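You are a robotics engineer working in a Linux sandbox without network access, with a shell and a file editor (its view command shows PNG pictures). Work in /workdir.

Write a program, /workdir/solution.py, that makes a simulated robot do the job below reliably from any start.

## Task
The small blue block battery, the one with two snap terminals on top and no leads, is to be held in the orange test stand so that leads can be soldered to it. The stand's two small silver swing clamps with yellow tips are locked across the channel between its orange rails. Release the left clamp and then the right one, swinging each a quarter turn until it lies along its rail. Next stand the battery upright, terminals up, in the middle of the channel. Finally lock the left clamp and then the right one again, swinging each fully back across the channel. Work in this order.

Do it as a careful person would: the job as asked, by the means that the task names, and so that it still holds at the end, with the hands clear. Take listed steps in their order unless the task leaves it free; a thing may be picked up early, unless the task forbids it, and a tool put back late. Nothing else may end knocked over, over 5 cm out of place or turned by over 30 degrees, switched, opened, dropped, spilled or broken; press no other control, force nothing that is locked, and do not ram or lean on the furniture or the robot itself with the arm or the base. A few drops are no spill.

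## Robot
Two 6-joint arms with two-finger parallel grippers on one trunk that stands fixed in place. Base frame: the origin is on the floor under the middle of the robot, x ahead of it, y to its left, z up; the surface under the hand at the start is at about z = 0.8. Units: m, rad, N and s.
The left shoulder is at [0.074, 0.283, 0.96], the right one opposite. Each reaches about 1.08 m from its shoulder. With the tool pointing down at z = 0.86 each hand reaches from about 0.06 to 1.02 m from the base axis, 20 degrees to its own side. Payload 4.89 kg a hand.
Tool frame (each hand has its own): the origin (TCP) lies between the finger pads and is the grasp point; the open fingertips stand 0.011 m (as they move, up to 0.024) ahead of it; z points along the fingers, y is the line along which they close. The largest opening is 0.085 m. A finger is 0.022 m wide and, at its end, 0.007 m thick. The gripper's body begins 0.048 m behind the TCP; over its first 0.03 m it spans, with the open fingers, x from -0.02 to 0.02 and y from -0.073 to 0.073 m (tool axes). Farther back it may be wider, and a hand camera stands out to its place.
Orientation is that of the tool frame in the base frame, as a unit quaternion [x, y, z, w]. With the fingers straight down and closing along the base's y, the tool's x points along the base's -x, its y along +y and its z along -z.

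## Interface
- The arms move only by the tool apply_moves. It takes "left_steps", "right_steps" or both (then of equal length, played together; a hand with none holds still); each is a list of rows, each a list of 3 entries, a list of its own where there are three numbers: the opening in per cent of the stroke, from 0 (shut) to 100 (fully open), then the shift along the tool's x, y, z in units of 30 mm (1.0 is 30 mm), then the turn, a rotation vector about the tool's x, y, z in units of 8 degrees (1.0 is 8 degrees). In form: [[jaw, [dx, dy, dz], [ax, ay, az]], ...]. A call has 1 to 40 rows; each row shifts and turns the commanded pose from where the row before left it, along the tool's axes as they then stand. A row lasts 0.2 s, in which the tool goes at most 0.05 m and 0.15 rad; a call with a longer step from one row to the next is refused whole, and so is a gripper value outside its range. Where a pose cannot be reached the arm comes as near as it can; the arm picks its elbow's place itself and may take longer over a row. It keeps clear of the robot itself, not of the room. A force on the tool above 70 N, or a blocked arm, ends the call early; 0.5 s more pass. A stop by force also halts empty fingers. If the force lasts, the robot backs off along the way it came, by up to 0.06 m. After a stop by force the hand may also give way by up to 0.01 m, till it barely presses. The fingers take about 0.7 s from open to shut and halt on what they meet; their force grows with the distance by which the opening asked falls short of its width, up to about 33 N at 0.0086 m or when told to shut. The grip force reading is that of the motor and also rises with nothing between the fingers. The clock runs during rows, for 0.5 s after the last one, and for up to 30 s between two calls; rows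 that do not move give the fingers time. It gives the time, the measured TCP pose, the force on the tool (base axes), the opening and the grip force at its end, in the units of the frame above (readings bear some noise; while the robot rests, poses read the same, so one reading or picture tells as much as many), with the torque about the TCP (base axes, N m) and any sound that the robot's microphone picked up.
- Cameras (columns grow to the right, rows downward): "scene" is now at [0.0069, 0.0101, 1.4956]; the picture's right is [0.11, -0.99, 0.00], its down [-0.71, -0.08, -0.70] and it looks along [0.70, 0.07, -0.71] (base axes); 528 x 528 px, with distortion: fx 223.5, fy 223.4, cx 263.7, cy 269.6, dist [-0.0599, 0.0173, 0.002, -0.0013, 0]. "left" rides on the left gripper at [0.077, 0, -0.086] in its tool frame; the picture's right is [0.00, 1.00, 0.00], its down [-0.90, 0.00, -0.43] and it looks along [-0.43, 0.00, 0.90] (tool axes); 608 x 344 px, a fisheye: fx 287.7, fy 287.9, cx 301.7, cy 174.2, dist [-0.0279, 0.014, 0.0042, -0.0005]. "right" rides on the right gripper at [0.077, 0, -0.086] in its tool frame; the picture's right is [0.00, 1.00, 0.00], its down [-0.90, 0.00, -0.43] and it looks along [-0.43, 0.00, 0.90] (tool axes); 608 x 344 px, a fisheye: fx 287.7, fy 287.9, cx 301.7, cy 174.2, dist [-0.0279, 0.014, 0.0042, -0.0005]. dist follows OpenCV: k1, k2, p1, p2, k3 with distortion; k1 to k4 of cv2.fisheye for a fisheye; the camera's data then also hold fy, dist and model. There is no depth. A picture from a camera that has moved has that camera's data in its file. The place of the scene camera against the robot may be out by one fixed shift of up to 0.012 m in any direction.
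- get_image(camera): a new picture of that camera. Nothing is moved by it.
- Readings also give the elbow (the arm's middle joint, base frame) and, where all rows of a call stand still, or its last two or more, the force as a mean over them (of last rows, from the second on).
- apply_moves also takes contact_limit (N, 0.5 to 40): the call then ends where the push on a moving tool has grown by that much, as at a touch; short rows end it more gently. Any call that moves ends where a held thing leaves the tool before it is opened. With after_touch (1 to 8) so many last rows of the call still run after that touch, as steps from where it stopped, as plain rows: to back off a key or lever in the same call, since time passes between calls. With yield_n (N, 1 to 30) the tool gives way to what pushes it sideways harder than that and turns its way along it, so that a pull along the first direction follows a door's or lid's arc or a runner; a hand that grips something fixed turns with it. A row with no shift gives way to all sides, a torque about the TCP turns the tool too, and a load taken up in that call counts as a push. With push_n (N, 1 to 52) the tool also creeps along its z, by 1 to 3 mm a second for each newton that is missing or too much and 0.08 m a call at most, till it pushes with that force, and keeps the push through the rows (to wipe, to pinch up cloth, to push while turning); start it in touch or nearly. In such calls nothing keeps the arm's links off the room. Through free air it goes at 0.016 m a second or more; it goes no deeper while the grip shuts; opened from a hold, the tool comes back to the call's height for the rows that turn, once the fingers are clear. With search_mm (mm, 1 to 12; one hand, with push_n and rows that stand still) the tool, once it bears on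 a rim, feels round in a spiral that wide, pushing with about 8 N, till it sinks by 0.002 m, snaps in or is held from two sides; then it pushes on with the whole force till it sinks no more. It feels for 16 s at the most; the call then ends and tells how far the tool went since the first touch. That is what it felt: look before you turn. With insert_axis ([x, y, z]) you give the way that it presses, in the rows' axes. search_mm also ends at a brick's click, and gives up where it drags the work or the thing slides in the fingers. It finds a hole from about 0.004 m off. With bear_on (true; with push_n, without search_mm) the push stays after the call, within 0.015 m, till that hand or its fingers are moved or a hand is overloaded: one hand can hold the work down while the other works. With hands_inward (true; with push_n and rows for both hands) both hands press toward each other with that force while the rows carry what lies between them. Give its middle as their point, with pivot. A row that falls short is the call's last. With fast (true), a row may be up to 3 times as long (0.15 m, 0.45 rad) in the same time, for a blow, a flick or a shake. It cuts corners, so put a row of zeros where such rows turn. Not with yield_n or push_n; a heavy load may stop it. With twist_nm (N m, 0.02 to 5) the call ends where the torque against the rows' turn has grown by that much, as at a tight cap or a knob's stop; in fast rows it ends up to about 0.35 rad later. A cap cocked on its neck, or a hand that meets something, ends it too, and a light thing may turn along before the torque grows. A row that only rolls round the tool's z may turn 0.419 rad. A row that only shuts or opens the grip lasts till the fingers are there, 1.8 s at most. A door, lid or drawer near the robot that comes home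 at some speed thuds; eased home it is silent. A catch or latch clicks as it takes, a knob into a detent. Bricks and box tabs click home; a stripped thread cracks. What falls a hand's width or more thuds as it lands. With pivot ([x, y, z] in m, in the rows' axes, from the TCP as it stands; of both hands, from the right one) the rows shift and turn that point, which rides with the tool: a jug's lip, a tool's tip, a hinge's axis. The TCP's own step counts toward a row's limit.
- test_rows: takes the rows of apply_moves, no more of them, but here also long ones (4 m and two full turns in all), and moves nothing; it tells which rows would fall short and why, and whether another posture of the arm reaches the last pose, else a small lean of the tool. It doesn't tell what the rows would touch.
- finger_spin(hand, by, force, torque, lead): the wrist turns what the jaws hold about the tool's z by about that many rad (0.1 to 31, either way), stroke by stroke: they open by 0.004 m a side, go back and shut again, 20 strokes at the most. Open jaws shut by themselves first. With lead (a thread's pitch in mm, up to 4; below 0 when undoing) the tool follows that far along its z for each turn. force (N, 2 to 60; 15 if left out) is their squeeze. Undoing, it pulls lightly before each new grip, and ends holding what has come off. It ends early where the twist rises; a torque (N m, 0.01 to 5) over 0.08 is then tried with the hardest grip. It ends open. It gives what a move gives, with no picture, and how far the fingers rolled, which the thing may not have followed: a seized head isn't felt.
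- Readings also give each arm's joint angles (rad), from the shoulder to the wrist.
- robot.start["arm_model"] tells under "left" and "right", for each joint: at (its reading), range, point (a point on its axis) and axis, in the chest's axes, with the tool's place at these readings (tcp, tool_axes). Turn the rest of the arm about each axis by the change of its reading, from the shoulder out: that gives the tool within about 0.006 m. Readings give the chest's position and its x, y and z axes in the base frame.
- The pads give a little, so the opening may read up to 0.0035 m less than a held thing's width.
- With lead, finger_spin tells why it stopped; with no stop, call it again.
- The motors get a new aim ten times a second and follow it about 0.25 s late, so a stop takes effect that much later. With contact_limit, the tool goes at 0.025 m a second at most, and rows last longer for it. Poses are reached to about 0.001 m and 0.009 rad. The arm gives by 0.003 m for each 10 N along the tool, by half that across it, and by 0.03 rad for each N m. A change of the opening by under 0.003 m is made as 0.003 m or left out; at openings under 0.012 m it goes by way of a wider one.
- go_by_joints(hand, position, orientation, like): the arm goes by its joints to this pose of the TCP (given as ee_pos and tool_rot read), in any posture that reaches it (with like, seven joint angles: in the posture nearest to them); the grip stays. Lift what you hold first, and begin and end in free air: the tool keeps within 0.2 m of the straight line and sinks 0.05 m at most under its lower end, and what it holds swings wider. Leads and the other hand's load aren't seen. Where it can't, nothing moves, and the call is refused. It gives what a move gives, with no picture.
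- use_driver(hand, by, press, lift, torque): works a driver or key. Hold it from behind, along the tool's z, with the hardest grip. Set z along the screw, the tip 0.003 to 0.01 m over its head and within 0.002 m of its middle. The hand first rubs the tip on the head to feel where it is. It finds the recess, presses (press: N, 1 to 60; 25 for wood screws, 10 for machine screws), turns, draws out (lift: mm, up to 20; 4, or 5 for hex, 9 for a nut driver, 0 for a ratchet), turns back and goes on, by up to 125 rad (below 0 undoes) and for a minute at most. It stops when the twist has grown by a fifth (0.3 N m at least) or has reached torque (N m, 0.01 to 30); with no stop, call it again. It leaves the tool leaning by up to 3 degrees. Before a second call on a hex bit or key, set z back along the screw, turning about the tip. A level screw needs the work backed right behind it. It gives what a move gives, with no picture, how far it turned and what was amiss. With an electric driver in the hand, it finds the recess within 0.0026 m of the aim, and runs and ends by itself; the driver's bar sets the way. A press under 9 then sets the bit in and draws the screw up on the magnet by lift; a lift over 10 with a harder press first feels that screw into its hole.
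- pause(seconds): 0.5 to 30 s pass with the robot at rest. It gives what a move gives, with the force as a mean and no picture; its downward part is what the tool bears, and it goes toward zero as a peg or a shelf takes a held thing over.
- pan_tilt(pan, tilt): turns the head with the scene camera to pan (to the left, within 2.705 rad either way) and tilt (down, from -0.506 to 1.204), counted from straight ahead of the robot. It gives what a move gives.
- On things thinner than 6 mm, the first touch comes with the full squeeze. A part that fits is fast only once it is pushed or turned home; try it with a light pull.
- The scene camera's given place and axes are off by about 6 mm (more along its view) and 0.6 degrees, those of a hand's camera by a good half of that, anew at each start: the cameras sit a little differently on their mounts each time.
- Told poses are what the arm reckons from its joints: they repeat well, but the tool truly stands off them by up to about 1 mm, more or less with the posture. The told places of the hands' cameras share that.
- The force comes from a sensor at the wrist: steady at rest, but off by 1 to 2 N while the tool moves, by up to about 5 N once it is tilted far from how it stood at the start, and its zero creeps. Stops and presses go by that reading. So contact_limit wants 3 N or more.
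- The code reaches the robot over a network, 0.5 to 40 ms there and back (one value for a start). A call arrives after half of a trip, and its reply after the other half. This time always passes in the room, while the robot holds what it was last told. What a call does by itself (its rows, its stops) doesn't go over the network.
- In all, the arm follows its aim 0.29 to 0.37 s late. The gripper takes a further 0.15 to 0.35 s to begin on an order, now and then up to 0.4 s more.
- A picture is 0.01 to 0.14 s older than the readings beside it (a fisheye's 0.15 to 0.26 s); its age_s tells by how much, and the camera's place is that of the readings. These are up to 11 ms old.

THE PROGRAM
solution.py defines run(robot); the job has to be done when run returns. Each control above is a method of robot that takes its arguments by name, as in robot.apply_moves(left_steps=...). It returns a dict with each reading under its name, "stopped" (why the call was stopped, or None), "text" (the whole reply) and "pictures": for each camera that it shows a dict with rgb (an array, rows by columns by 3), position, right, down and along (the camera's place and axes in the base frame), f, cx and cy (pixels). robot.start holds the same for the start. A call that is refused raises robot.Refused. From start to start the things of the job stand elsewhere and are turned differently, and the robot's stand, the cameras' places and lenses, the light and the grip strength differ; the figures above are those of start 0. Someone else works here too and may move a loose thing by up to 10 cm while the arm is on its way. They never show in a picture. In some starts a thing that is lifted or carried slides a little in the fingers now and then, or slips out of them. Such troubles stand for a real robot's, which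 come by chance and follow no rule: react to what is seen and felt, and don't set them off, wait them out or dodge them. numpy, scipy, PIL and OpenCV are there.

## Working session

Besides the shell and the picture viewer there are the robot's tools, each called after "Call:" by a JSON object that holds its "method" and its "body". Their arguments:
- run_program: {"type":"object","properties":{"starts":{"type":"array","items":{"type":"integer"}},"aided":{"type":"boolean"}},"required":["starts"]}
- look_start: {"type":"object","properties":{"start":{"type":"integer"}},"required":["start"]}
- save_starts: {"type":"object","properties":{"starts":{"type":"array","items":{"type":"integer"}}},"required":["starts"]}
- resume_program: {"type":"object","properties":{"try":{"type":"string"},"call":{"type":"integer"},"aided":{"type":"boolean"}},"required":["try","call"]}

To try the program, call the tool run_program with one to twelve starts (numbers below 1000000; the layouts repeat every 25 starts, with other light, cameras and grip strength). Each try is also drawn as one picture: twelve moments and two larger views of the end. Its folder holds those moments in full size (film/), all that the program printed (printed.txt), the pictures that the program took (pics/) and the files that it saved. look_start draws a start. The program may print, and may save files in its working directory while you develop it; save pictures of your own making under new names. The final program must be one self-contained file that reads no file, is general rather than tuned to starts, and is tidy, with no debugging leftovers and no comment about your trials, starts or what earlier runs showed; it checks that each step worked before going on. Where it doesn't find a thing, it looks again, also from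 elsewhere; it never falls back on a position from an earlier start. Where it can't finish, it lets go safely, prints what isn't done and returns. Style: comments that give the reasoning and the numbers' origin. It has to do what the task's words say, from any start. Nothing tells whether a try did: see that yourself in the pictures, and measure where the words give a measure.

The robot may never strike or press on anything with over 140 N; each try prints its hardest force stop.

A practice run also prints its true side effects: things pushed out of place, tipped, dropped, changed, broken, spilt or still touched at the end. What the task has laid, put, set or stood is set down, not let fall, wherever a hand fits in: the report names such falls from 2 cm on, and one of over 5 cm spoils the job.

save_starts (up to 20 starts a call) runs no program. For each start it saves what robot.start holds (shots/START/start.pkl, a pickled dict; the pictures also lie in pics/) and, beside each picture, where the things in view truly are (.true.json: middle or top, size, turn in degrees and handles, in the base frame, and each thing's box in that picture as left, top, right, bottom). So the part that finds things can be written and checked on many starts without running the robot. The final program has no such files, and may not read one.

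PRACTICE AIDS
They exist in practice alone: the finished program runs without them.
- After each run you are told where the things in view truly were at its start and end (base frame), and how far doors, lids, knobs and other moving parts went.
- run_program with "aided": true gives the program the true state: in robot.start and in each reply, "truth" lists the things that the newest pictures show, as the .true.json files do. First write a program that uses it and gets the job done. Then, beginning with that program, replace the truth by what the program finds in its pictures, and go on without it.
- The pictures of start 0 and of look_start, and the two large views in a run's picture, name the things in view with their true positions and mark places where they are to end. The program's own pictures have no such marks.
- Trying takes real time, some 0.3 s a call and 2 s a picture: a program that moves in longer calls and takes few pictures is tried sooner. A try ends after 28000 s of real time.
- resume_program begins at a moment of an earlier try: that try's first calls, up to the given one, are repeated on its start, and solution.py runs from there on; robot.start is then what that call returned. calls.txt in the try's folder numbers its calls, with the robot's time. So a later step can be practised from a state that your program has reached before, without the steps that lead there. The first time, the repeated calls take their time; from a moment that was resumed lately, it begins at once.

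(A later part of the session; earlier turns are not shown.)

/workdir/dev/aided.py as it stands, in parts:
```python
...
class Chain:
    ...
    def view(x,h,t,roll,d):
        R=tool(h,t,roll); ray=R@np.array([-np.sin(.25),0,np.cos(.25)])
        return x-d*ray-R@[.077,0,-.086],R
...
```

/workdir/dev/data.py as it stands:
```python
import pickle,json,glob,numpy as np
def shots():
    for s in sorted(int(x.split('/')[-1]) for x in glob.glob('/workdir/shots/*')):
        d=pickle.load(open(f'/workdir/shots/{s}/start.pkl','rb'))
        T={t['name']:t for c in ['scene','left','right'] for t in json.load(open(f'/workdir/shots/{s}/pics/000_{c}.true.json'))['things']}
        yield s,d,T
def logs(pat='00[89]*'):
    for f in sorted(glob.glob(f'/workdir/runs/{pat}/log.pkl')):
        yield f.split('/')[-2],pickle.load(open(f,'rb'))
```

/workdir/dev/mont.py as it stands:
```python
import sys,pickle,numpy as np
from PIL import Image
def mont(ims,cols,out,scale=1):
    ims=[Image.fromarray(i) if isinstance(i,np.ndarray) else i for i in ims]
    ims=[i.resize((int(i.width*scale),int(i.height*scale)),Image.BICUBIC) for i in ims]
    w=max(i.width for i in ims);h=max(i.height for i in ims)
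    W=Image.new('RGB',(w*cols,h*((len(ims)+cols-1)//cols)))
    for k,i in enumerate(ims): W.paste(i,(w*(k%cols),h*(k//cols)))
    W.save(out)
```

View /tmp/m.png

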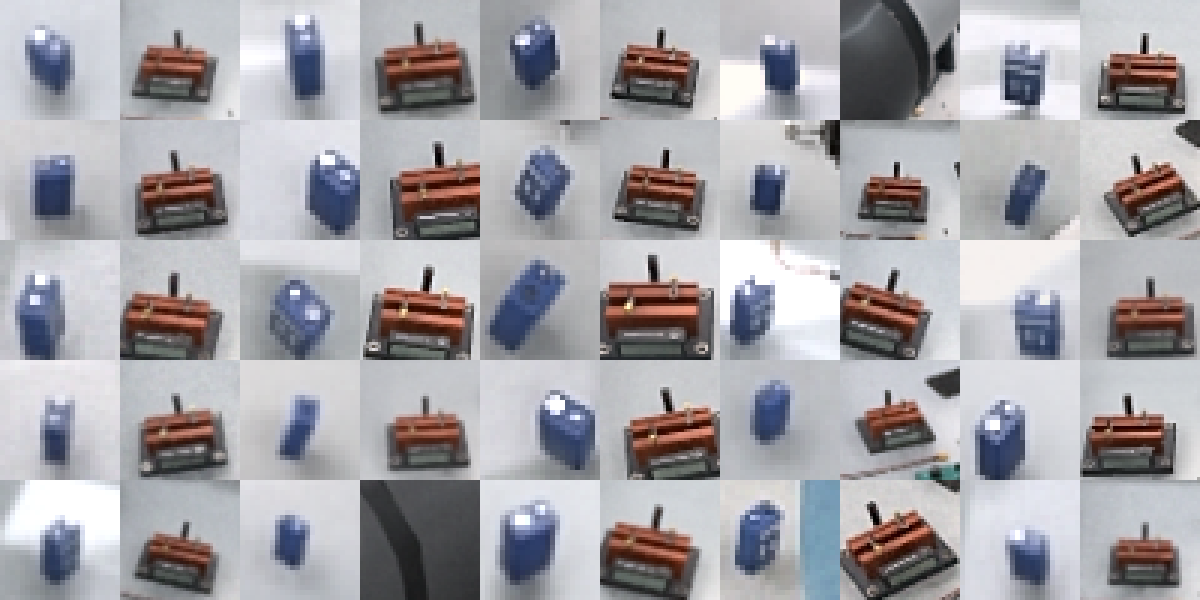

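```bash
cd /workdir/dev; cat > vis.py <<'E'
import cv2
import numpy as np
from scipy.ndimage import map_coordinates
from scipy.optimize import least_squares
from scipy.spatial.transform import Rotation

BENCH_Z=0.8
LEDGE=0.04
def rot_z(a): return Rotation.from_rotvec([0,0,a]).as_matrix()

class View:
    def __init__(self, picture):
        self.__dict__.update(position=np.array(picture["position"], float),
            axes=np.array([picture["right"], picture["down"], picture["along"]], float))
        self.matrix = np.array([[picture["f"], 0, picture["cx"]], [0, picture["fy"], picture["cy"]], [0, 0, 1.0]])
        self.dist = np.array(picture["dist"], float)
        self.fisheye = picture["model"] == "fisheye"
        rgb = picture["rgb"].astype(np.float32)
        some = rgb[::4, ::4].reshape(-1, 3)
        light = some.mean(1)
        grey = np.median(some[(light >= np.median(light)) & (some.max(1) < 250)], axis=0)
        self.rgb = rgb / grey
        r, g, b = cv2.split(cv2.GaussianBlur(self.rgb, (0, 0), 0.7))
        self.orange = r - (g + b) / 2
        self.blue = b - (r + g) / 2
        self.is_orange = (r - b > 0.25 * r) & (r - b > 0.08) & (g - b < 0.42 * (r - b)) & (g - b > 0.04 * (r - b))
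        self.is_blue = (b - r > 0.2 * b) & (b - r > 0.07) & (g - r < 0.48 * (b - r))
        self.mount = np.zeros(6)

    def pose(self, mount=None):
        mount = self.mount if mount is None else mount
        return self.position + mount[:3] @ self.axes, Rotation.from_rotvec(mount[3:]).as_matrix() @ self.axes

    def project(self, points, mount=None):
        position, axes = self.pose(mount)
        x, y, z = ((np.reshape(points, (-1, 3)) - position) @ axes.T).T
        k = self.dist
        if self.fisheye:
            r = np.hypot(x, y) + 1e-12
            t = np.arctan2(r, z)
            s = t * np.polyval([k[3], k[2], k[1], k[0], 1], t * t) / r
            x, y = x * s, y * s
        else:
            z = np.maximum(z, 1e-3)
            x, y = x / z, y / z
            r2 = x * x + y * y
            s = np.polyval([k[4], k[1], k[0], 1], r2)
            x, y = (x * s + 2 * k[2] * x * y + k[3] * (r2 + 2 * x * x), y * s + k[2] * (r2 + 2 * y * y) + 2 * k[3] * x * y)
        return np.stack([x, y, np.ones_like(x)], 1) @ self.matrix[:2].T

    def rays(self, pixels):
        undistort = cv2.fisheye.undistortPoints if self.fisheye else cv2.undistortPoints
        flat = undistort(np.array(pixels, float).reshape(-1, 1, 2), self.matrix, self.dist)[:, 0]
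        rays = np.c_[flat, np.ones(len(flat))] @ self.pose()[1]
        return rays / np.linalg.norm(rays, axis=1)[:, None]

    def on_plane(self, pixels, z):
        position, rays = self.pose()[0], self.rays(pixels)
        return position + rays * ((z - position[2]) / np.minimum(rays[:, 2], -1e-3))[:, None]

def blobs(mask, least):
    n, labels, stats, _ = cv2.connectedComponentsWithStats(mask.astype(np.uint8))
    for i in range(1, n):
        if stats[i, 4] >= least:
            yield np.argwhere(labels == i)[:, ::-1]
E
cat > t6.py <<'E'
from data import *; from vis import *
for s,d,T in shots():
  for cam in ('scene','left','right'):
    v=View(d['pictures'][cam]); c=np.array(T['test stand channel']['top']); S=rot_z(np.radians(T['test stand channel']['yaw']+90))
    for px in blobs(cv2.morphologyEx(v.is_blue.astype(np.uint8),cv2.MORPH_CLOSE,np.ones((3,3))),12):
        x=v.on_plane(px.mean(0),.82)[0]; D=np.linalg.norm(x-v.position)
        if D>1.6: continue
        r=v.rays(px); m=r.mean(0); m/=np.linalg.norm(m); B=np.linalg.svd(m[None])[2][1:]
        q=(r@B.T*D*1000).astype(np.float32); (_,wh,_)=cv2.minAreaRect(q)
        if max(wh)>90 or max(wh)<18: continue
        col=np.median(v.rgb[px[:,1],px[:,0]],0)
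        isb=np.linalg.norm((x-T['block battery']['centre'])[:2])<.03
        if s<9 or isb and cam!='scene': print(s,cam[0],'BAT' if isb else '   ',np.round((x-c)@S,2)[:2],np.round(sorted(wh)),len(px),'hue %.2f sat %.2f val %.2f'%((col[1]-col[0])/(col[2]-col[0]),1-col[0]/col[2],col[2]))
E
python3 t6.py
```

```text
0 s     [-0.18  0.19] [17. 36.] 33 hue 0.33 sat 0.26 val 0.42
0 s     [-0.07 -0.84] [38. 67.] 107 hue 0.38 sat 0.35 val 0.82
0 s BAT [-0.44 -0.08] [23. 28.] 62 hue 0.27 sat 0.35 val 0.62
0 l BAT [-0.44 -0.09] [21. 45.] 318 hue 0.30 sat 0.43 val 0.65
0 l     [-0.19  0.18] [13. 42.] 98 hue 0.30 sat 0.22 val 0.47
0 l     [0.02 0.17] [ 7. 20.] 31 hue 0.41 sat 0.30 val 0.31
0 r     [-0.18  0.18] [18. 35.] 140 hue 0.39 sat 0.29 val 0.39
0 r     [-0.08 -0.84] [ 8. 47.] 51 hue 0.43 sat 0.32 val 0.48
0 r     [-0.06 -0.85] [20. 52.] 166 hue 0.41 sat 0.37 val 0.82
1 s     [-0.06 -0.87] [40. 61.] 91 hue 0.42 sat 0.36 val 0.78
1 s     [-0.18  0.18] [15. 39.] 52 hue 0.38 sat 0.29 val 0.40
1 s BAT [-0.28 -0.01] [15. 38.] 75 hue 0.35 sat 0.42 val 0.58
1 l BAT [-0.28 -0.01] [29. 38.] 403 hue 0.28 sat 0.49 val 0.56
1 l     [-0.19  0.18] [13. 43.] 115 hue 0.32 sat 0.26 val 0.37
1 l     [0.03 0.2 ] [ 7. 26.] 23 hue 0.47 sat 0.36 val 0.24
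1 l     [ 0.31 -1.01] [43. 83.] 132 hue 0.38 sat 0.55 val 0.47
1 r BAT [-0.28 -0.01] [27. 39.] 331 hue 0.24 sat 0.36 val 0.64
1 r     [-0.18  0.18] [17. 35.] 113 hue 0.32 sat 0.25 val 0.40
1 r     [-0.09 -0.84] [ 9. 49.] 56 hue 0.41 sat 0.33 val 0.41
1 r     [-0.05 -0.86] [19. 55.] 138 hue 0.41 sat 0.35 val 0.83
1 r     [0.1  0.31] [15. 35.] 28 hue 0.50 sat 0.25 val 0.36
2 s     [0.11 0.2 ] [12. 22.] 12 hue 0.47 sat 0.29 val 0.37
2 s     [0.05 0.2 ] [18. 45.] 24 hue 0.46 sat 0.35 val 0.30
2 s     [ 0.17 -1.09] [ 9. 22.] 15 hue 0.38 sat 0.27 val 0.29
2 s     [-0.18  0.18] [16. 35.] 36 hue 0.30 sat 0.24 val 0.33
2 s     [-0.08 -0.84] [35. 70.] 131 hue 0.38 sat 0.46 val 0.76
2 s BAT [-0.4   0.09] [30. 31.] 76 hue 0.24 sat 0.49 val 0.51
2 l     [-0.19  0.18] [18. 51.] 489 hue 0.30 sat 0.24 val 0.50
2 l     [0.03 0.17] [ 6. 24.] 48 hue 0.52 sat 0.32 val 0.34
2 l     [0.1  0.15] [ 9. 31.] 70 hue 0.46 sat 0.33 val 0.38
2 l     [0.15 0.25] [10. 19.] 43 hue 0.45 sat 0.27 val 0.35
2 r     [-0.19  0.17] [17. 34.] 130 hue 0.33 sat 0.33 val 0.34
2 r     [-0.07 -0.86] [22. 54.] 215 hue 0.40 sat 0.35 val 0.93
2 r     [0.02 0.18] [14. 26.] 52 hue 0.49 sat 0.25 val 0.34
2 r     [0.07 0.27] [ 6. 23.] 15 hue 0.30 sat 0.17 val 0.37
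3 s     [-0.1  -0.83] [35. 48.] 42 hue 0.48 sat 0.28 val 0.80
3 s BAT [-0.39 -0.23] [25. 37.] 51 hue 0.30 sat 0.54 val 0.53
3 r BAT [-0.39 -0.23] [20. 33.] 326 hue 0.28 sat 0.46 val 0.70
3 r     [-0.18  0.18] [19. 38.] 113 hue 0.37 sat 0.26 val 0.41
4 s     [ 0.11 -0.93] [17. 24.] 23 hue 0.29 sat 0.25 val 0.38
4 s     [ 0.11 -1.  ] [13. 24.] 21 hue 0.36 sat 0.22 val 0.35
4 s     [-0.08 -0.85] [38. 46.] 93 hue 0.46 sat 0.49 val 0.69
4 s     [-0.19  0.18] [ 5. 33.] 16 hue 0.38 sat 0.31 val 0.25
4 s BAT [-0.32  0.02] [20. 30.] 58 hue 0.35 sat 0.35 val 0.51
4 l BAT [-0.31  0.02] [21. 45.] 268 hue 0.32 sat 0.48 val 0.63
4 l     [-0.18  0.17] [15. 41.] 158 hue 0.33 sat 0.23 val 0.59
4 l     [0.04 0.21] [24. 27.] 55 hue 0.41 sat 0.33 val 0.25
4 r BAT [-0.32  0.03] [22. 47.] 360 hue 0.27 sat 0.44 val 0.55
4 r     [-0.19  0.19] [16. 30.] 113 hue 0.34 sat 0.32 val 0.34
4 r     [-0.09 -0.83] [ 7. 36.] 41 hue 0.42 sat 0.27 val 0.45
4 r     [-0.06 -0.85] [23. 53.] 197 hue 0.38 sat 0.35 val 0.85
4 r     [0.03 0.21] [ 6. 19.] 15 hue 0.44 sat 0.29 val 0.30
4 r     [ 0.1  -0.98] [ 6. 18.] 18 hue 0.31 sat 0.21 val 0.36
5 s     [-0.08 -0.83] [38. 44.] 53 hue 0.43 sat 0.33 val 0.79
5 s     [0.06 0.25] [30. 50.] 51 hue 0.46 sat 0.32 val 0.34
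5 s     [0.05 0.19] [30. 50.] 42 hue 0.44 sat 0.30 val 0.31
5 s     [0.04 0.29] [11. 22.] 16 hue 0.49 sat 0.27 val 0.33
5 s BAT [-0.26 -0.22] [24. 34.] 74 hue 0.25 sat 0.51 val 0.53
5 s     [-0.18  0.19] [14. 36.] 37 hue 0.28 sat 0.27 val 0.34
5 l BAT [-0.26 -0.23] [20. 50.] 225 hue 0.28 sat 0.52 val 0.67
5 l     [-0.18  0.17] [19. 44.] 240 hue 0.29 sat 0.23 val 0.60
5 l     [0.05 0.21] [11. 28.] 44 hue 0.43 sat 0.29 val 0.27
5 l     [0.1  0.14] [22. 47.] 118 hue 0.43 sat 0.30 val 0.35
5 l     [0.13 0.27] [ 6. 35.] 31 hue 0.43 sat 0.26 val 0.37
5 l     [0.17 0.15] [20. 49.] 58 hue 0.47 sat 0.26 val 0.44
5 l     [0.17 0.2 ] [ 9. 23.] 28 hue 0.46 sat 0.29 val 0.43
5 r BAT [-0.26 -0.22] [20. 32.] 323 hue 0.24 sat 0.44 val 0.76
5 r     [-0.19  0.19] [18. 38.] 140 hue 0.30 sat 0.32 val 0.38
5 r     [-0.09 -0.85] [ 6. 42.] 33 hue 0.45 sat 0.29 val 0.44
5 r     [-0.06 -0.87] [22. 53.] 177 hue 0.41 sat 0.36 val 0.83
5 r     [0.03 0.2 ] [ 9. 20.] 35 hue 0.49 sat 0.25 val 0.30
6 s     [-0.09 -0.88] [40. 62.] 134 hue 0.42 sat 0.41 val 0.79
6 s     [0.05 0.17] [18. 19.] 24 hue 0.43 sat 0.34 val 0.35
6 s     [0.02 0.16] [20. 42.] 30 hue 0.42 sat 0.36 val 0.33
6 s     [-0.19  0.16] [19. 43.] 87 hue 0.32 sat 0.25 val 0.45
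6 s BAT [-0.3  -0.13] [25. 38.] 116 hue 0.25 sat 0.45 val 0.59
6 l BAT [-0.29 -0.12] [28. 46.] 353 hue 0.29 sat 0.48 val 0.64
6 l     [-0.19  0.17] [15. 29.] 189 hue 0.31 sat 0.25 val 0.57
6 l     [0.04 0.21] [12. 22.] 37 hue 0.38 sat 0.29 val 0.30
6 r     [-0.19  0.18] [18. 33.] 167 hue 0.31 sat 0.31 val 0.36
6 r     [-0.06 -0.87] [26. 50.] 195 hue 0.40 sat 0.42 val 0.76
7 s     [0.03 0.18] [12. 36.] 18 hue 0.46 sat 0.30 val 0.32
7 s     [-0.18  0.18] [ 8. 34.] 25 hue 0.32 sat 0.27 val 0.31
7 s     [-0.08 -0.85] [37. 74.] 191 hue 0.39 sat 0.24 val 0.43
7 s BAT [-0.24 -0.26] [26. 40.] 83 hue 0.26 sat 0.36 val 0.61
7 l BAT [-0.23 -0.26] [27. 43.] 263 hue 0.30 sat 0.35 val 0.71
7 l     [ 0.33 -1.01] [42. 82.] 135 hue 0.35 sat 0.56 val 0.48
7 l     [0.1  0.17] [25. 34.] 91 hue 0.41 sat 0.29 val 0.36
7 l     [0.17 0.2 ] [ 2. 26.] 16 hue 0.42 sat 0.22 val 0.45
7 l     [0.2  0.26] [ 5. 22.] 19 hue 0.43 sat 0.26 val 0.38
7 r BAT [-0.23 -0.27] [21. 30.] 254 hue 0.27 sat 0.40 val 0.82
7 r     [-0.18  0.18] [19. 38.] 160 hue 0.36 sat 0.27 val 0.40
7 r     [-0.09 -0.85] [ 7. 43.] 34 hue 0.40 sat 0.31 val 0.44
7 r     [-0.06 -0.87] [22. 54.] 141 hue 0.40 sat 0.34 val 0.83
8 s     [-0.19  0.18] [10. 28.] 18 hue 0.38 sat 0.32 val 0.29
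8 s     [-0.09 -0.83] [34. 71.] 70 hue 0.41 sat 0.43 val 0.34
8 s BAT [-0.25 -0.17] [22. 35.] 42 hue 0.27 sat 0.53 val 0.49
8 l BAT [-0.23 -0.18] [27. 47.] 254 hue 0.24 sat 0.48 val 0.61
8 l     [-0.18  0.18] [17. 30.] 110 hue 0.36 sat 0.29 val 0.30
8 l     [0.03 0.17] [14. 25.] 52 hue 0.45 sat 0.30 val 0.32
8 l     [0.04 0.21] [12. 22.] 34 hue 0.51 sat 0.37 val 0.25
8 l     [0.08 0.15] [16. 29.] 54 hue 0.50 sat 0.31 val 0.32
8 l     [0.1  0.26] [31. 47.] 124 hue 0.50 sat 0.31 val 0.36
8 l     [0.09 0.24] [ 8. 28.] 27 hue 0.47 sat 0.29 val 0.37
8 l     [0.14 0.19] [19. 26.] 57 hue 0.41 sat 0.29 val 0.36
8 r BAT [-0.23 -0.18] [27. 40.] 412 hue 0.28 sat 0.49 val 0.51
8 r     [-0.18  0.18] [16. 33.] 113 hue 0.31 sat 0.29 val 0.31
8 r     [-0.09 -0.86] [10. 45.] 73 hue 0.41 sat 0.34 val 0.40
8 r     [-0.05 -0.88] [13. 49.] 73 hue 0.36 sat 0.28 val 0.94
9 l BAT [-0.47 -0.14] [27. 47.] 301 hue 0.32 sat 0.43 val 0.60
10 l BAT [-0.42  0.04] [28. 36.] 512 hue 0.25 sat 0.48 val 0.54
10 r BAT [-0.41  0.03] [16. 43.] 247 hue 0.32 sat 0.46 val 0.63
13 l BAT [-0.25  0.08] [26. 40.] 527 hue 0.32 sat 0.39 val 0.69
13 r BAT [-0.26  0.08] [28. 41.] 279 hue 0.30 sat 0.39 val 0.64
14 l BAT [-0.29  0.07] [28. 46.] 543 hue 0.31 sat 0.42 val 0.68
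14 r BAT [-0.29  0.07] [19. 46.] 288 hue 0.28 sat 0.52 val 0.63
15 l BAT [-0.24 -0.13] [18. 40.] 248 hue 0.30 sat 0.53 val 0.77
15 r BAT [-0.25 -0.13] [23. 30.] 274 hue 0.23 sat 0.38 val 0.72
16 l BAT [-0.3 -0.3] [29. 48.] 301 hue 0.27 sat 0.45 val 0.71
16 r BAT [-0.3 -0.3] [21. 32.] 374 hue 0.25 sat 0.45 val 0.73
18 l BAT [-0.39 -0.03] [17. 48.] 265 hue 0.26 sat 0.46 val 0.59
18 r BAT [-0.39 -0.03] [30. 40.] 509 hue 0.25 sat 0.46 val 0.57
19 l BAT [-0.47 -0.14] [29. 45.] 443 hue 0.30 sat 0.47 val 0.66
19 r BAT [-0.47 -0.14] [31. 37.] 476 hue 0.28 sat 0.45 val 0.66
20 l BAT [-0.39  0.09] [33. 37.] 496 hue 0.28 sat 0.44 val 0.63
20 r BAT [-0.39  0.1 ] [28. 44.] 353 hue 0.30 sat 0.41 val 0.62
21 l BAT [-0.33 -0.24] [35. 36.] 167 hue 0.29 sat 0.56 val 0.81
21 r BAT [-0.34 -0.25] [22. 46.] 167 hue 0.26 sat 0.46 val 1.01
22 l BAT [-0.44  0.  ] [27. 37.] 387 hue 0.27 sat 0.46 val 0.67
22 r BAT [-0.44  0.01] [26. 46.] 323 hue 0.27 sat 0.47 val 0.62
23 l BAT [-0.34 -0.26] [19. 50.] 218 hue 0.30 sat 0.55 val 0.69
23 r BAT [-0.33 -0.27] [20. 30.] 322 hue 0.25 sat 0.47 val 0.75
24 l BAT [-0.44  0.12] [19. 39.] 289 hue 0.27 sat 0.44 val 0.65
24 r BAT [-0.45  0.12] [25. 48.] 443 hue 0.28 sat 0.43 val 0.55
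```

```bash
cd /workdir/dev; python3 -c "
from mont import *; from data import *
ims=[]
for n,L in logs():
    if n[-2:] in ('t8','22','t3'):
        ims+=[l['pic']['rgb'][20:330,180:430] for l in L if l['tag'] in ('far','relR','around','held1','held3','placed','lockR')]
mont(ims,7,'/tmp/m.png')
"
```

```text
(no output)
```

View /tmp/m.png

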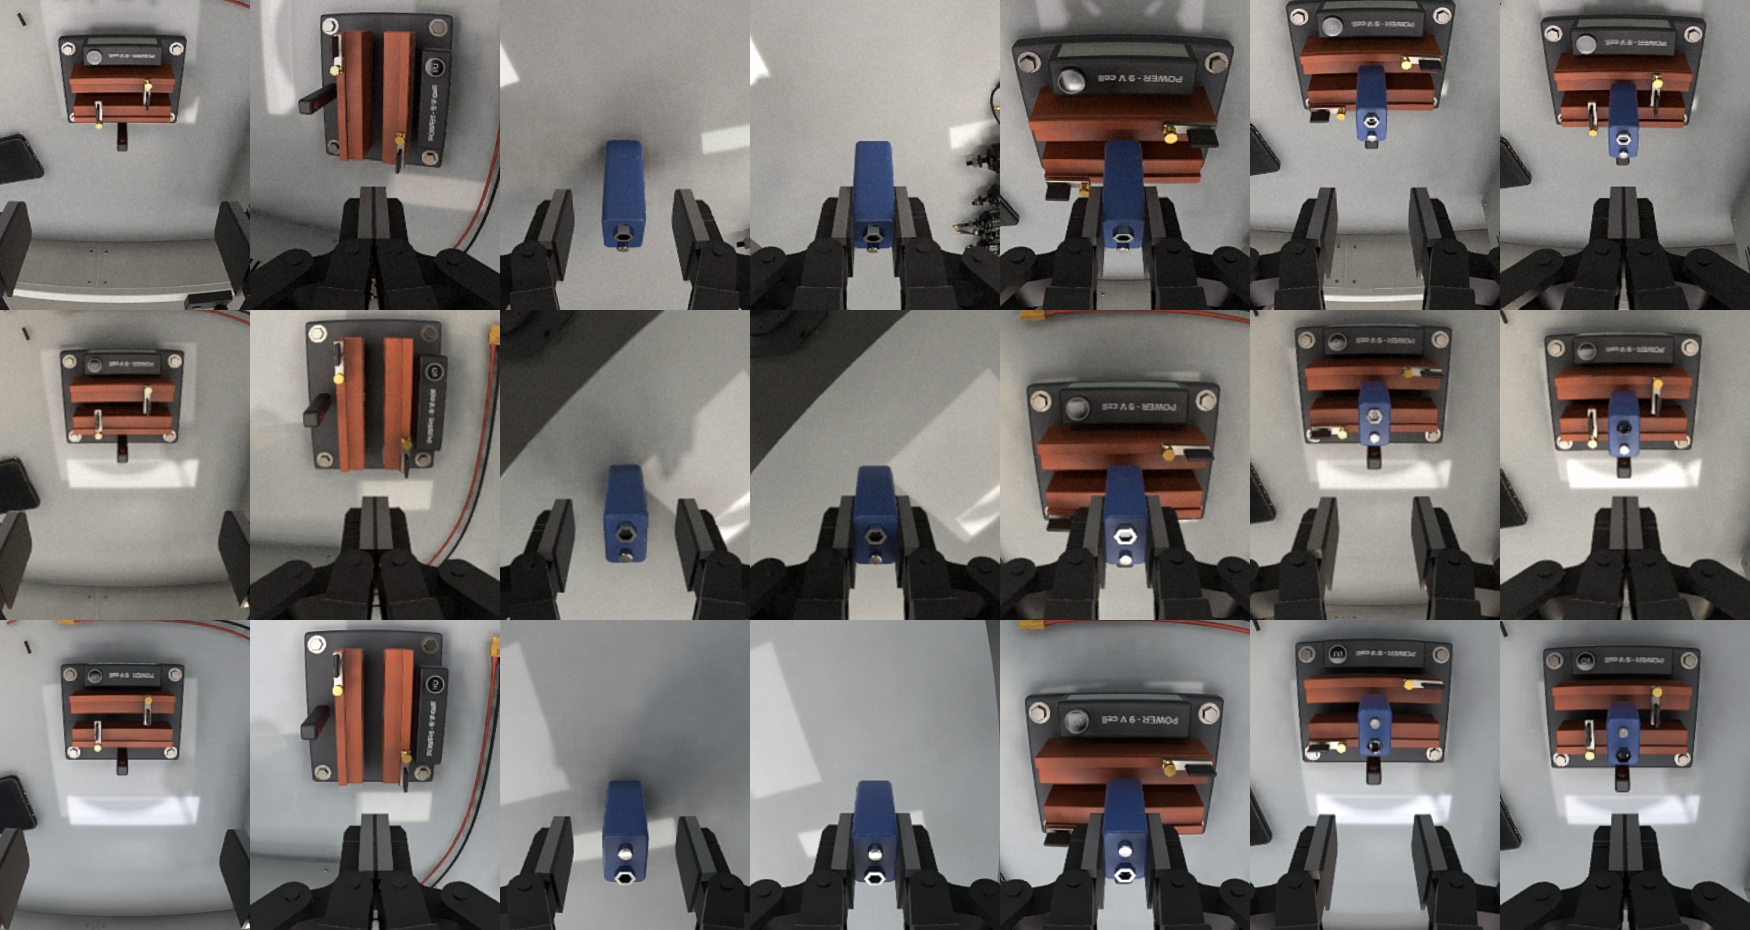

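```bash
cd /workdir/dev; cat >> vis.py <<'E'

GAP,LIP_IN,LIP_OUT,LIP_Z,RAIL_END,RAIL_FOOT=0.007,0.018,0.0238,0.0035,0.046,-0.03
PIVOT={'left':np.array([-0.021,0.0215,0]),'right':np.array([0.021,-0.0215,0])}
LOCKED={'left':0.0,'right':np.pi}
RAILS=[([a*s,-RAIL_END,lo],[LIP_OUT*s,RAIL_END,hi]) for s in (-1,1) for a,lo,hi in ((GAP,RAIL_FOOT,0),(LIP_IN,0,LIP_Z))]
CLAMP=[([-0.003,-0.003,0.003],[0.0225,0.003,0.0055]),([0.0083,-0.0015,0.005],[0.0215,0.0015,0.0175])]

class Frame:
    def __init__(self, origin, axes): self.origin=np.array(origin,float); self.axes=axes
    def to_base(self,p): return self.origin+np.asarray(p)@self.axes.T
    def to_local(self,p): return (np.asarray(p)-self.origin)@self.axes
    @property
    def heading(self): return np.arctan2(self.axes[1,0],self.axes[0,0])

def cast(frame, boxes, eye, rays):
    eye, rays = frame.to_local(eye), rays @ frame.axes + 1e-12
    depth = np.full(len(rays), np.inf); top = np.zeros(len(rays), bool)
    for one, other in boxes:
        a, b = (one - eye) / rays, (other - eye) / rays
        enter = np.minimum(a, b); near = enter.max(1)
        hit = (near < np.maximum(a, b).min(1)) & (near < depth)
        depth[hit] = near[hit]; top[hit] = enter[hit].argmax(1) == 2
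    return depth, top

def sample(image, pixels):
    return map_coordinates(image, [pixels[..., 1], pixels[..., 0]], order=1, mode='nearest')

def stand_candidates(view):
    z=BENCH_Z+LEDGE-0.005
    found=[]
    distance=(view.position[2]-z)
    gap=max(3,int(0.02*view.matrix[0,0]/distance)|1)
    for px in blobs(cv2.morphologyEx(view.is_orange.astype(np.uint8),cv2.MORPH_CLOSE,np.ones((gap,gap))),20):
        px=px[view.is_orange[px[:,1],px[:,0]]]
        if len(px)<20: continue
        xy=view.on_plane(px,z)[:,:2]; middle=np.r_[np.median(xy,0),z+0.005]
        if np.hypot(*middle[:2])>1.5: continue
        size=max(cv2.minAreaRect(xy.astype(np.float32))[1])
        if not 0.06<size<0.2: continue
        score,frame=match_stand(view,middle,np.radians(np.arange(0,180,6)))
        found.append((score,frame))
    return sorted(found,key=lambda f:-f[0])

def match_stand(view, middle, headings):
    eye=view.pose()[0]
    centre=view.project(middle)[0]
    scale=view.matrix[0,0]/np.linalg.norm(middle-eye)
    step=max(1.0,0.0012*scale)
    half,slack=int(0.075*scale/step),int(0.025*scale/step)
    grid=lambda n: centre+step*np.stack(np.meshgrid(*[np.arange(-n,n+1)]*2),-1)
    seen=sample(np.maximum(view.orange,0),grid(half+slack)).astype(np.float32)
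    rays=view.rays(grid(half))
    best=(-1,None)
    for heading in headings:
        depth,top=cast(Frame(middle,rot_z(heading)),RAILS,eye,rays)
        drawn=(np.isfinite(depth)*0.5+top*0.5).reshape(2*half+1,-1).astype(np.float32)
        _,score,_,at=cv2.minMaxLoc(cv2.matchTemplate(seen,cv2.GaussianBlur(drawn,(0,0),0.8),cv2.TM_CCOEFF_NORMED))
        if score>best[0]:
            place=view.on_plane(centre+step*(np.array(at)-slack),middle[2])[0]
            if np.cos(heading)*place[0]+np.sin(heading)*place[1]<0: heading+=np.pi
            best=(score,Frame(place,rot_z(heading)))
    return best

def rail_edges():
    rows=[]
    for s in (-1,1):
        for v in np.arange(-0.042,0.043,0.002):
            if abs(v+s*0.0215)>0.007:
                rows+=[[s*GAP,v,0,-s,0,0],[s*LIP_OUT,v,LIP_Z,s,0,0]]
        for e in (-1,1):
            rows+=[[s*u,e*RAIL_END,LIP_Z*(u>LIP_IN),0,e,0] for u in (0.009,0.0105,0.012,0.0135,0.015,0.02,0.021,0.022)]
    rows=np.array(rows); return rows[:,:3],rows[:,3:]

def find_edges(view, stand, reach):
    points,outward=rail_edges()
    at=view.project(stand.to_base(points))
    along=view.project(stand.to_base(points+0.001*np.cross(outward,[0,0,1])))-at
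    normal=along[:,::-1]*[1,-1]/np.linalg.norm(along,axis=1)[:,None]
    normal*=np.sign(np.sum(normal*(view.project(stand.to_base(points+0.001*outward))-at),1))[:,None]
    offsets=np.arange(-reach,reach+0.01,0.1)
    line=at[:,None]+offsets[:,None]*normal[:,None]
    drop=sum(sample(view.orange,line-normal[:,None]+k*along[:,None])-sample(view.orange,line+normal[:,None]+k*along[:,None]) for k in (-0.7,0,0.7))/3
    best=drop.argmax(1); strength=drop.max(1)
    good=(best>0)&(best<len(offsets)-1)&(strength>0.3*np.percentile(strength,80))
    return points[good],line[np.arange(len(at)),best][good],normal[good]

def fit_stand(views, stand, height=None, zprior=0.005):
    def misses(x, edges):
        frame=Frame(x[:3],rot_z(x[3]))
        return np.concatenate([np.sum((view.project(frame.to_base(p),x[4:])-at)*n,1) for view,(p,at,n) in zip(views,edges)])
    edges=[find_edges(v,match_stand(v,stand.origin,stand.heading+np.radians([-3,0,3]))[1],4) for v in views]
    x=np.r_[stand.origin,stand.heading,views[0].mount]
    spread=np.r_[zprior,[0.004]*3,[0.007]*3]
    for reach in (3,2,2):
        x=least_squares(lambda x: np.r_[misses(x,edges),3*np.r_[x[2]-stand.origin[2],x[4:]]/spread],x,loss='soft_l1',f_scale=0.5,x_scale=0.001).x
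        for v in views: v.mount=x[4:]
        edges=[find_edges(v,Frame(x[:3],rot_z(x[3])),reach) for v in views]
    m=misses(x,edges)
    return Frame(x[:3],rot_z(x[3])),x[4:],np.median(np.abs(m)),len(m)/len(views)/len(rail_edges()[0])

def clamp_angle(view, stand, side, hidden=None):
    u,v=np.meshgrid(np.arange(GAP+0.001,LIP_OUT-0.0007,0.0005),np.arange(-RAIL_END+0.001,RAIL_END-0.001,0.0005))
    u,v=np.r_[u.ravel(),-u.ravel()],np.r_[v.ravel(),v.ravel()]
    points=stand.to_base(np.c_[u,v,LIP_Z*(np.abs(u)>LIP_IN)])
    eye=view.pose()[0]; pixels=view.project(points)
    orange=sample(view.orange,pixels)
    covered=np.clip(1-orange/np.median(orange),0,1)-0.5
    use=(v*PIVOT[side][1]>0)&(sample(view.blue,pixels)<0.05)
    rays,covered=(points-eye)[use],covered[use]
    angles=np.radians(np.arange(-10,101,2)); scores=[]
    for a in angles:
        depth,_=cast(Frame(stand.to_base(PIVOT[side]),stand.axes@rot_z(LOCKED[side]+a)),CLAMP,eye,rays)
        scores.append(covered[depth<1].sum())
    return angles[np.argmax(scores)],max(scores)
E
cat > t7.py <<'E'
from data import *; from vis import *; import time
for s,d,T in shots():
  c=np.array(T['test stand channel']['top']); o=f'{s} '
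  for cam in ('scene','left','right'):
    F=stand_candidates(View(d['pictures'][cam]))
    o+=cam[0]+': '+' '.join('%.2f(%s)'%(sc,'%.0f,%.0f'%(1000*np.linalg.norm(f.origin-c),(np.degrees(f.heading)-T['test stand channel']['yaw']-90+180)%360-180) if np.linalg.norm(f.origin-c)<.06 else 'X') for sc,f in F[:2])+' | '
  print(o)
E
time python3 t7.py
cat > t8.py <<'E'
from data import *; from vis import *; import time,sys
for n,L in logs(*sys.argv[1:]):
    D={l['tag']:l for l in L}; c=L[0]['c']; H=L[0]['H']
    sc,f=stand_candidates(View(D['far']['pic']))[0]
    V=[View(D[k]['pic']) for k in ('far','s0','s1','s2')]
    t=time.time(); st,m,r,k=fit_stand(V,f,zprior=1)
    print(n,'%.2f'%sc,np.round((st.origin-c)@rot_z(H)*1000,1),'%.2f'%np.degrees(st.heading-H),np.round(m*1000,1),'%.2f %.2f %.1fs'%(r,k,time.time()-t))
    o=''
    for k in ('s2','relL','relR','placed','lockL','lockR'):
        if k not in D: continue
        v=View(D[k]['pic']); v.mount=m
        for side in ('left','right'):
            a,sc=clamp_angle(v,st,side); tr=[t['now'] for t in D[k]['truth'] if t['name'].startswith(side)]
            o+='%d/%s(%d) '%(round(np.degrees(a)),int(90-tr[0]) if tr else '?',sc)
    print('    ',o)
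E
python3 t8.py
```

```text
0 s: 0.95(13,-6) | l: 0.88(9,0) 0.74(X) | r: 0.87(3,0) 0.53(X) | 
1 s: 0.94(10,0) 0.50(X) | l: 0.73(X) 0.50(33,72) | r: 0.77(10,-6) | 
2 s: 0.95(8,-6) 0.75(X) | l: 0.92(6,0) 0.77(X) | r: 0.93(9,0) 0.40(X) | 
3 s:  | l:  | r: 0.92(5,0) 0.53(X) | 
4 s: 0.94(8,0) 0.50(X) | l: 0.93(3,0) 0.70(X) | r: 0.92(8,0) 0.50(X) | 
5 s: 0.94(5,0) 0.55(X) | l: 0.87(9,0) 0.74(X) | r: 0.88(9,0) 0.53(X) | 
6 s: 0.95(23,0) 0.49(X) | l: 0.94(4,0) 0.69(X) | r: 0.95(3,0) 0.55(X) | 
7 s: 0.95(3,-6) 0.47(X) | l: 0.69(X) 0.60(X) | r: 0.56(X) 0.53(1,-6) | 
8 s: 0.94(18,-6) | l: 0.76(X) 0.55(X) | r: 0.57(X) 0.55(40,-84) | 
9 s: 0.95(10,0) 0.66(X) | l: 0.85(10,0) 0.75(X) | r: 0.56(45,-42) 0.52(X) | 
10 s: 0.94(21,0) 0.45(X) | l: 0.76(X) 0.40(X) | r: 0.90(13,0) 0.54(X) | 
11 s: 0.95(12,0) 0.68(X) | l: 0.95(5,0) 0.75(X) | r: 0.94(7,0) 0.45(X) | 
12 s: 0.93(9,0) 0.71(X) | l: 0.93(3,0) 0.52(X) | r: 0.95(8,0) 0.47(X) | 
13 s: 0.94(22,0) 0.37(X) | l: 0.75(X) 0.54(X) | r: 0.83(5,0) 0.52(X) | 
14 s: 0.94(21,0) | l: 0.77(X) 0.57(X) | r: 0.66(32,-42) 0.57(X) | 
15 s: 0.94(9,0) | l: 0.93(4,0) 0.51(X) | r: 0.95(5,0) 0.43(X) | 
16 s: 0.93(15,0) | l: 0.74(X) 0.55(31,36) | r: 0.55(X) 0.55(X) | 
17 s: 0.95(19,0) 0.68(X) | l: 0.87(6,0) 0.71(X) | r: 0.78(9,-6) 0.55(X) | 
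18 s: 0.95(28,6) | l: 0.74(X) 0.59(X) | r: 0.53(X) 0.50(46,12) | 
19 s: 0.93(20,0) 0.53(X) | l: 0.77(X) 0.56(X) | r: 0.46(X) | 
20 s: 0.92(16,-12) | l: 0.75(X) 0.53(X) | r: 0.42(X) | 
21 s:  | l:  | r: 0.45(36,-51) | 
22 s: 0.93(12,0) 0.68(X) | l: 0.93(4,0) 0.55(X) | r: 0.84(2,-6) 0.64(X) | 
23 s: 0.94(20,0) 0.63(X) | l: 0.87(7,0) 0.73(X) | r:  | 
24 s: 0.94(24,0) | l: 0.67(X) 0.58(X) | r: 0.68(35,-48) 0.56(X) | 
008_start8 0.95 [-0.2 -0.7  0.4] 0.17 [-0.6 -0.1 -2.5 -0.5 -2.6  0.4] 0.20 0.98 0.2s
     2/0(29) 0/0(90) 92/90(38) 0/0(63) 92/90(34) 92/90(90) 92/90(239) 98/90(-4) 0/0(-61) 96/90(21) 0/0(-61) -2/0(57) 
009_start11 0.95 [ 0.1  0.2 -0.7] 0.15 [ 0.8  0.4 -3.1 -0.9 -6.9 -2. ] 0.30 1.00 0.4s
     2/0(83) 0/0(39) 88/90(48) 0/0(40) 88/90(44) 88/90(95) 88/90(56) 96/90(37) -4/0(-34) 96/90(37) -4/0(-24) -2/0(56) 
009_start13 0.95 [ 0.7 -0.3  0.8] -0.29 [-0.5 -2.2 -5.8 -0.6 -4.7  0. ] 0.30 1.00 0.4s
     2/0(99) 0/0(49) 88/90(53) 0/0(29) 88/90(57) 88/90(94) 92/90(58) 96/90(8) -4/0(-29) 96/90(23) -4/0(-31) 0/0(53) 
009_start21 0.93 [ 0.1  0.4 -0.9] 0.09 [-4.5  0.3  3.2  0.3 -5.4 -0.4] 0.30 0.99 0.3s
     2/0(68) 0/0(56) 92/90(36) 0/0(54) 92/90(36) 76/76(126) 92/90(87) 82/76(95) -2/0(-20) 82/76(98) -2/0(-7) -2/0(60) 
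009_start22 0.95 [ 1.1 -0.2 -0.6] 0.29 [-1.3 -0.4  1.1  1.2 -1.2 -0. ] 0.30 0.98 0.2s
     2/0(101) 0/0(39) 92/90(66) 0/0(26) 88/90(63) 88/90(83) 92/90(88) 94/90(36) -4/0(-58) 94/90(47) -6/0(-53) 0/0(50) 
009_start3 0.94 [-0. -1.  0.] -0.08 [-1.3 -2.4  3.7  1.1 -2.3 -0.4] 0.20 1.00 0.2s
     2/0(92) 0/0(26) 92/90(48) 0/0(22) 92/90(48) 88/90(93) 88/90(36) 96/90(14) -6/0(-28) 96/90(18) -4/0(-30) 0/0(45) 
009_start9 0.95 [-0.4  0.5 -0.5] -0.39 [ 2.4  2.6 -5.6  1.5 -1.4  0.1] 0.30 1.00 0.4s
     4/0(69) 0/0(76) 92/90(46) -4/0(43) 92/90(40) 88/90(151) 
real	0m29.404s
user	0m28.816s
sys	0m0.624s
```

```bash
cd /workdir; ls; ls dev; cat dev/base.py; cat dev/kin.py
```

```text
dev
pics
runs
shots
solution.py
start0
tab.py
aided.py
base.py
cam.py
data.py
kin.py
mont.py
t1.py
t2.py
t3.py
t4.py
t5.py
t6.py
t7.py
t8.py
vis.py
import numpy as np, cv2, pickle
from scipy.spatial.transform import Rotation as Rot

def down(yaw, tilt=0.0):
    """tool pointing down; camera side (tool +x) toward -heading; tilt>0 leans fingers toward heading"""
    R = np.array([[-1,0,0],[0,1,0],[0,0,-1.0]])
    return Rot.from_euler('z',yaw).as_matrix() @ Rot.from_euler('y',-tilt).as_matrix() @ R

class Arm:
    def __init__(s, robot, hand):
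        s.r=robot; s.h=hand; s.last=robot.start; s.jaw=100
    @property
    def p(s): return np.array(s.last[s.h+'_ee_pos'])
    @property
    def R(s): return Rot.from_quat(s.last[s.h+'_tool_rot']).as_matrix()
    def rows(s, way, step=0.04, turn=0.13):
        p,R=s.p,s.R; out=[]
        for q,Q in way:
            q=np.array(q,float)
            rv=Rot.from_matrix(R.T@Q).as_rotvec()
            n=max(1,int(np.ceil(max(np.linalg.norm(q-p)/step,np.linalg.norm(rv)/turn))))
            d=(q-p)/n
            for i in range(n):
                out.append([s.jaw,list(R.T@d/0.03),list(np.degrees(rv/n)/8)])
                R=R@Rot.from_rotvec(rv/n).as_matrix()
            p=q
        return out
    def go(s,q,Q=None,step=0.04,**kw):
        return s.path([(q,s.R if Q is None else Q)],step=step,**kw)
    def path(s,way,step=0.04,turn=0.13,**kw):
        rows=s.rows(way,step,turn)
        for i in range(0,len(rows),40):
            s.last=s.r.apply_moves(**{s.h+'_steps':rows[i:i+40]},**kw)
            if s.last['stopped']: print('STOP',s.last['stopped']); break
        return s.last
    def grip(s,jaw):
        s.jaw=jaw
        s.last=s.r.apply_moves(**{s.h+'_steps':[[jaw,[0,0,0],[0,0,0]]]})
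        return s.last
    def pic(s,cam=None):
        cam=cam or s.h
        r=s.r.get_image(camera=cam)
        return r['pictures'][cam]
def truth(rep,name):
    t=rep['truth']
    if isinstance(t,dict): t=t['things']
    for x in t:
        if x['name']==name: return x
import numpy as np
from scipy.spatial.transform import Rotation as Rot
def rot(axis,a):
    x,y,z=axis; K=np.array([[0,-z,y],[z,0,-x],[-y,x,0]])
    return np.eye(3)+np.sin(a)*K+(1-np.cos(a))*K@K
class Chain:
    def __init__(s,start,hand):
        m=start['arm_model'][hand]; C=np.array(start['chest axes']).T; o=np.array(start['chest position'])
        s.idx=[i for i in range(7) if np.linalg.norm(m['axis'][i])>.5]
        s.at=np.array(m['at'])[s.idx]; s.range=np.array(m['range'])[s.idx]
        s.pt=np.array(m['point'])[s.idx]@C.T+o; s.ax=np.array(m['axis'])[s.idx]@C.T; s.ax/=np.linalg.norm(s.ax,axis=1)[:,None]
        s.tcp=C@m['tcp']+o; s.R=C@np.array(m['tool_axes']).T
    def fk(s,q):
        R=np.eye(3);t=np.zeros(3);P=[];A=[]
        for p,a,d in zip(s.pt,s.ax,q-s.at):
            P.append(R@p+t);A.append(R@a)
            r=rot(a,d); t=t+R@(p-r@p); R=R@r
        return R@s.tcp+t,R@s.R,np.array(P),np.array(A)
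    def ik(s,p,R,q):
        q=q.copy()
        for i in range(60):
            x,Q,P,A=s.fk(q); e=np.r_[p-x,0.3*Rot.from_matrix(R@Q.T).as_rotvec()]
            if np.linalg.norm(e)<2e-4: return q
            J=np.r_[np.cross(A,x-P).T,0.3*A.T]
            d=J.T@np.linalg.solve(J@J.T+1e-4*np.eye(6),e)
            q=np.clip(q+d*min(1,0.4/np.abs(d).max()),*s.range.T)
        return None
```

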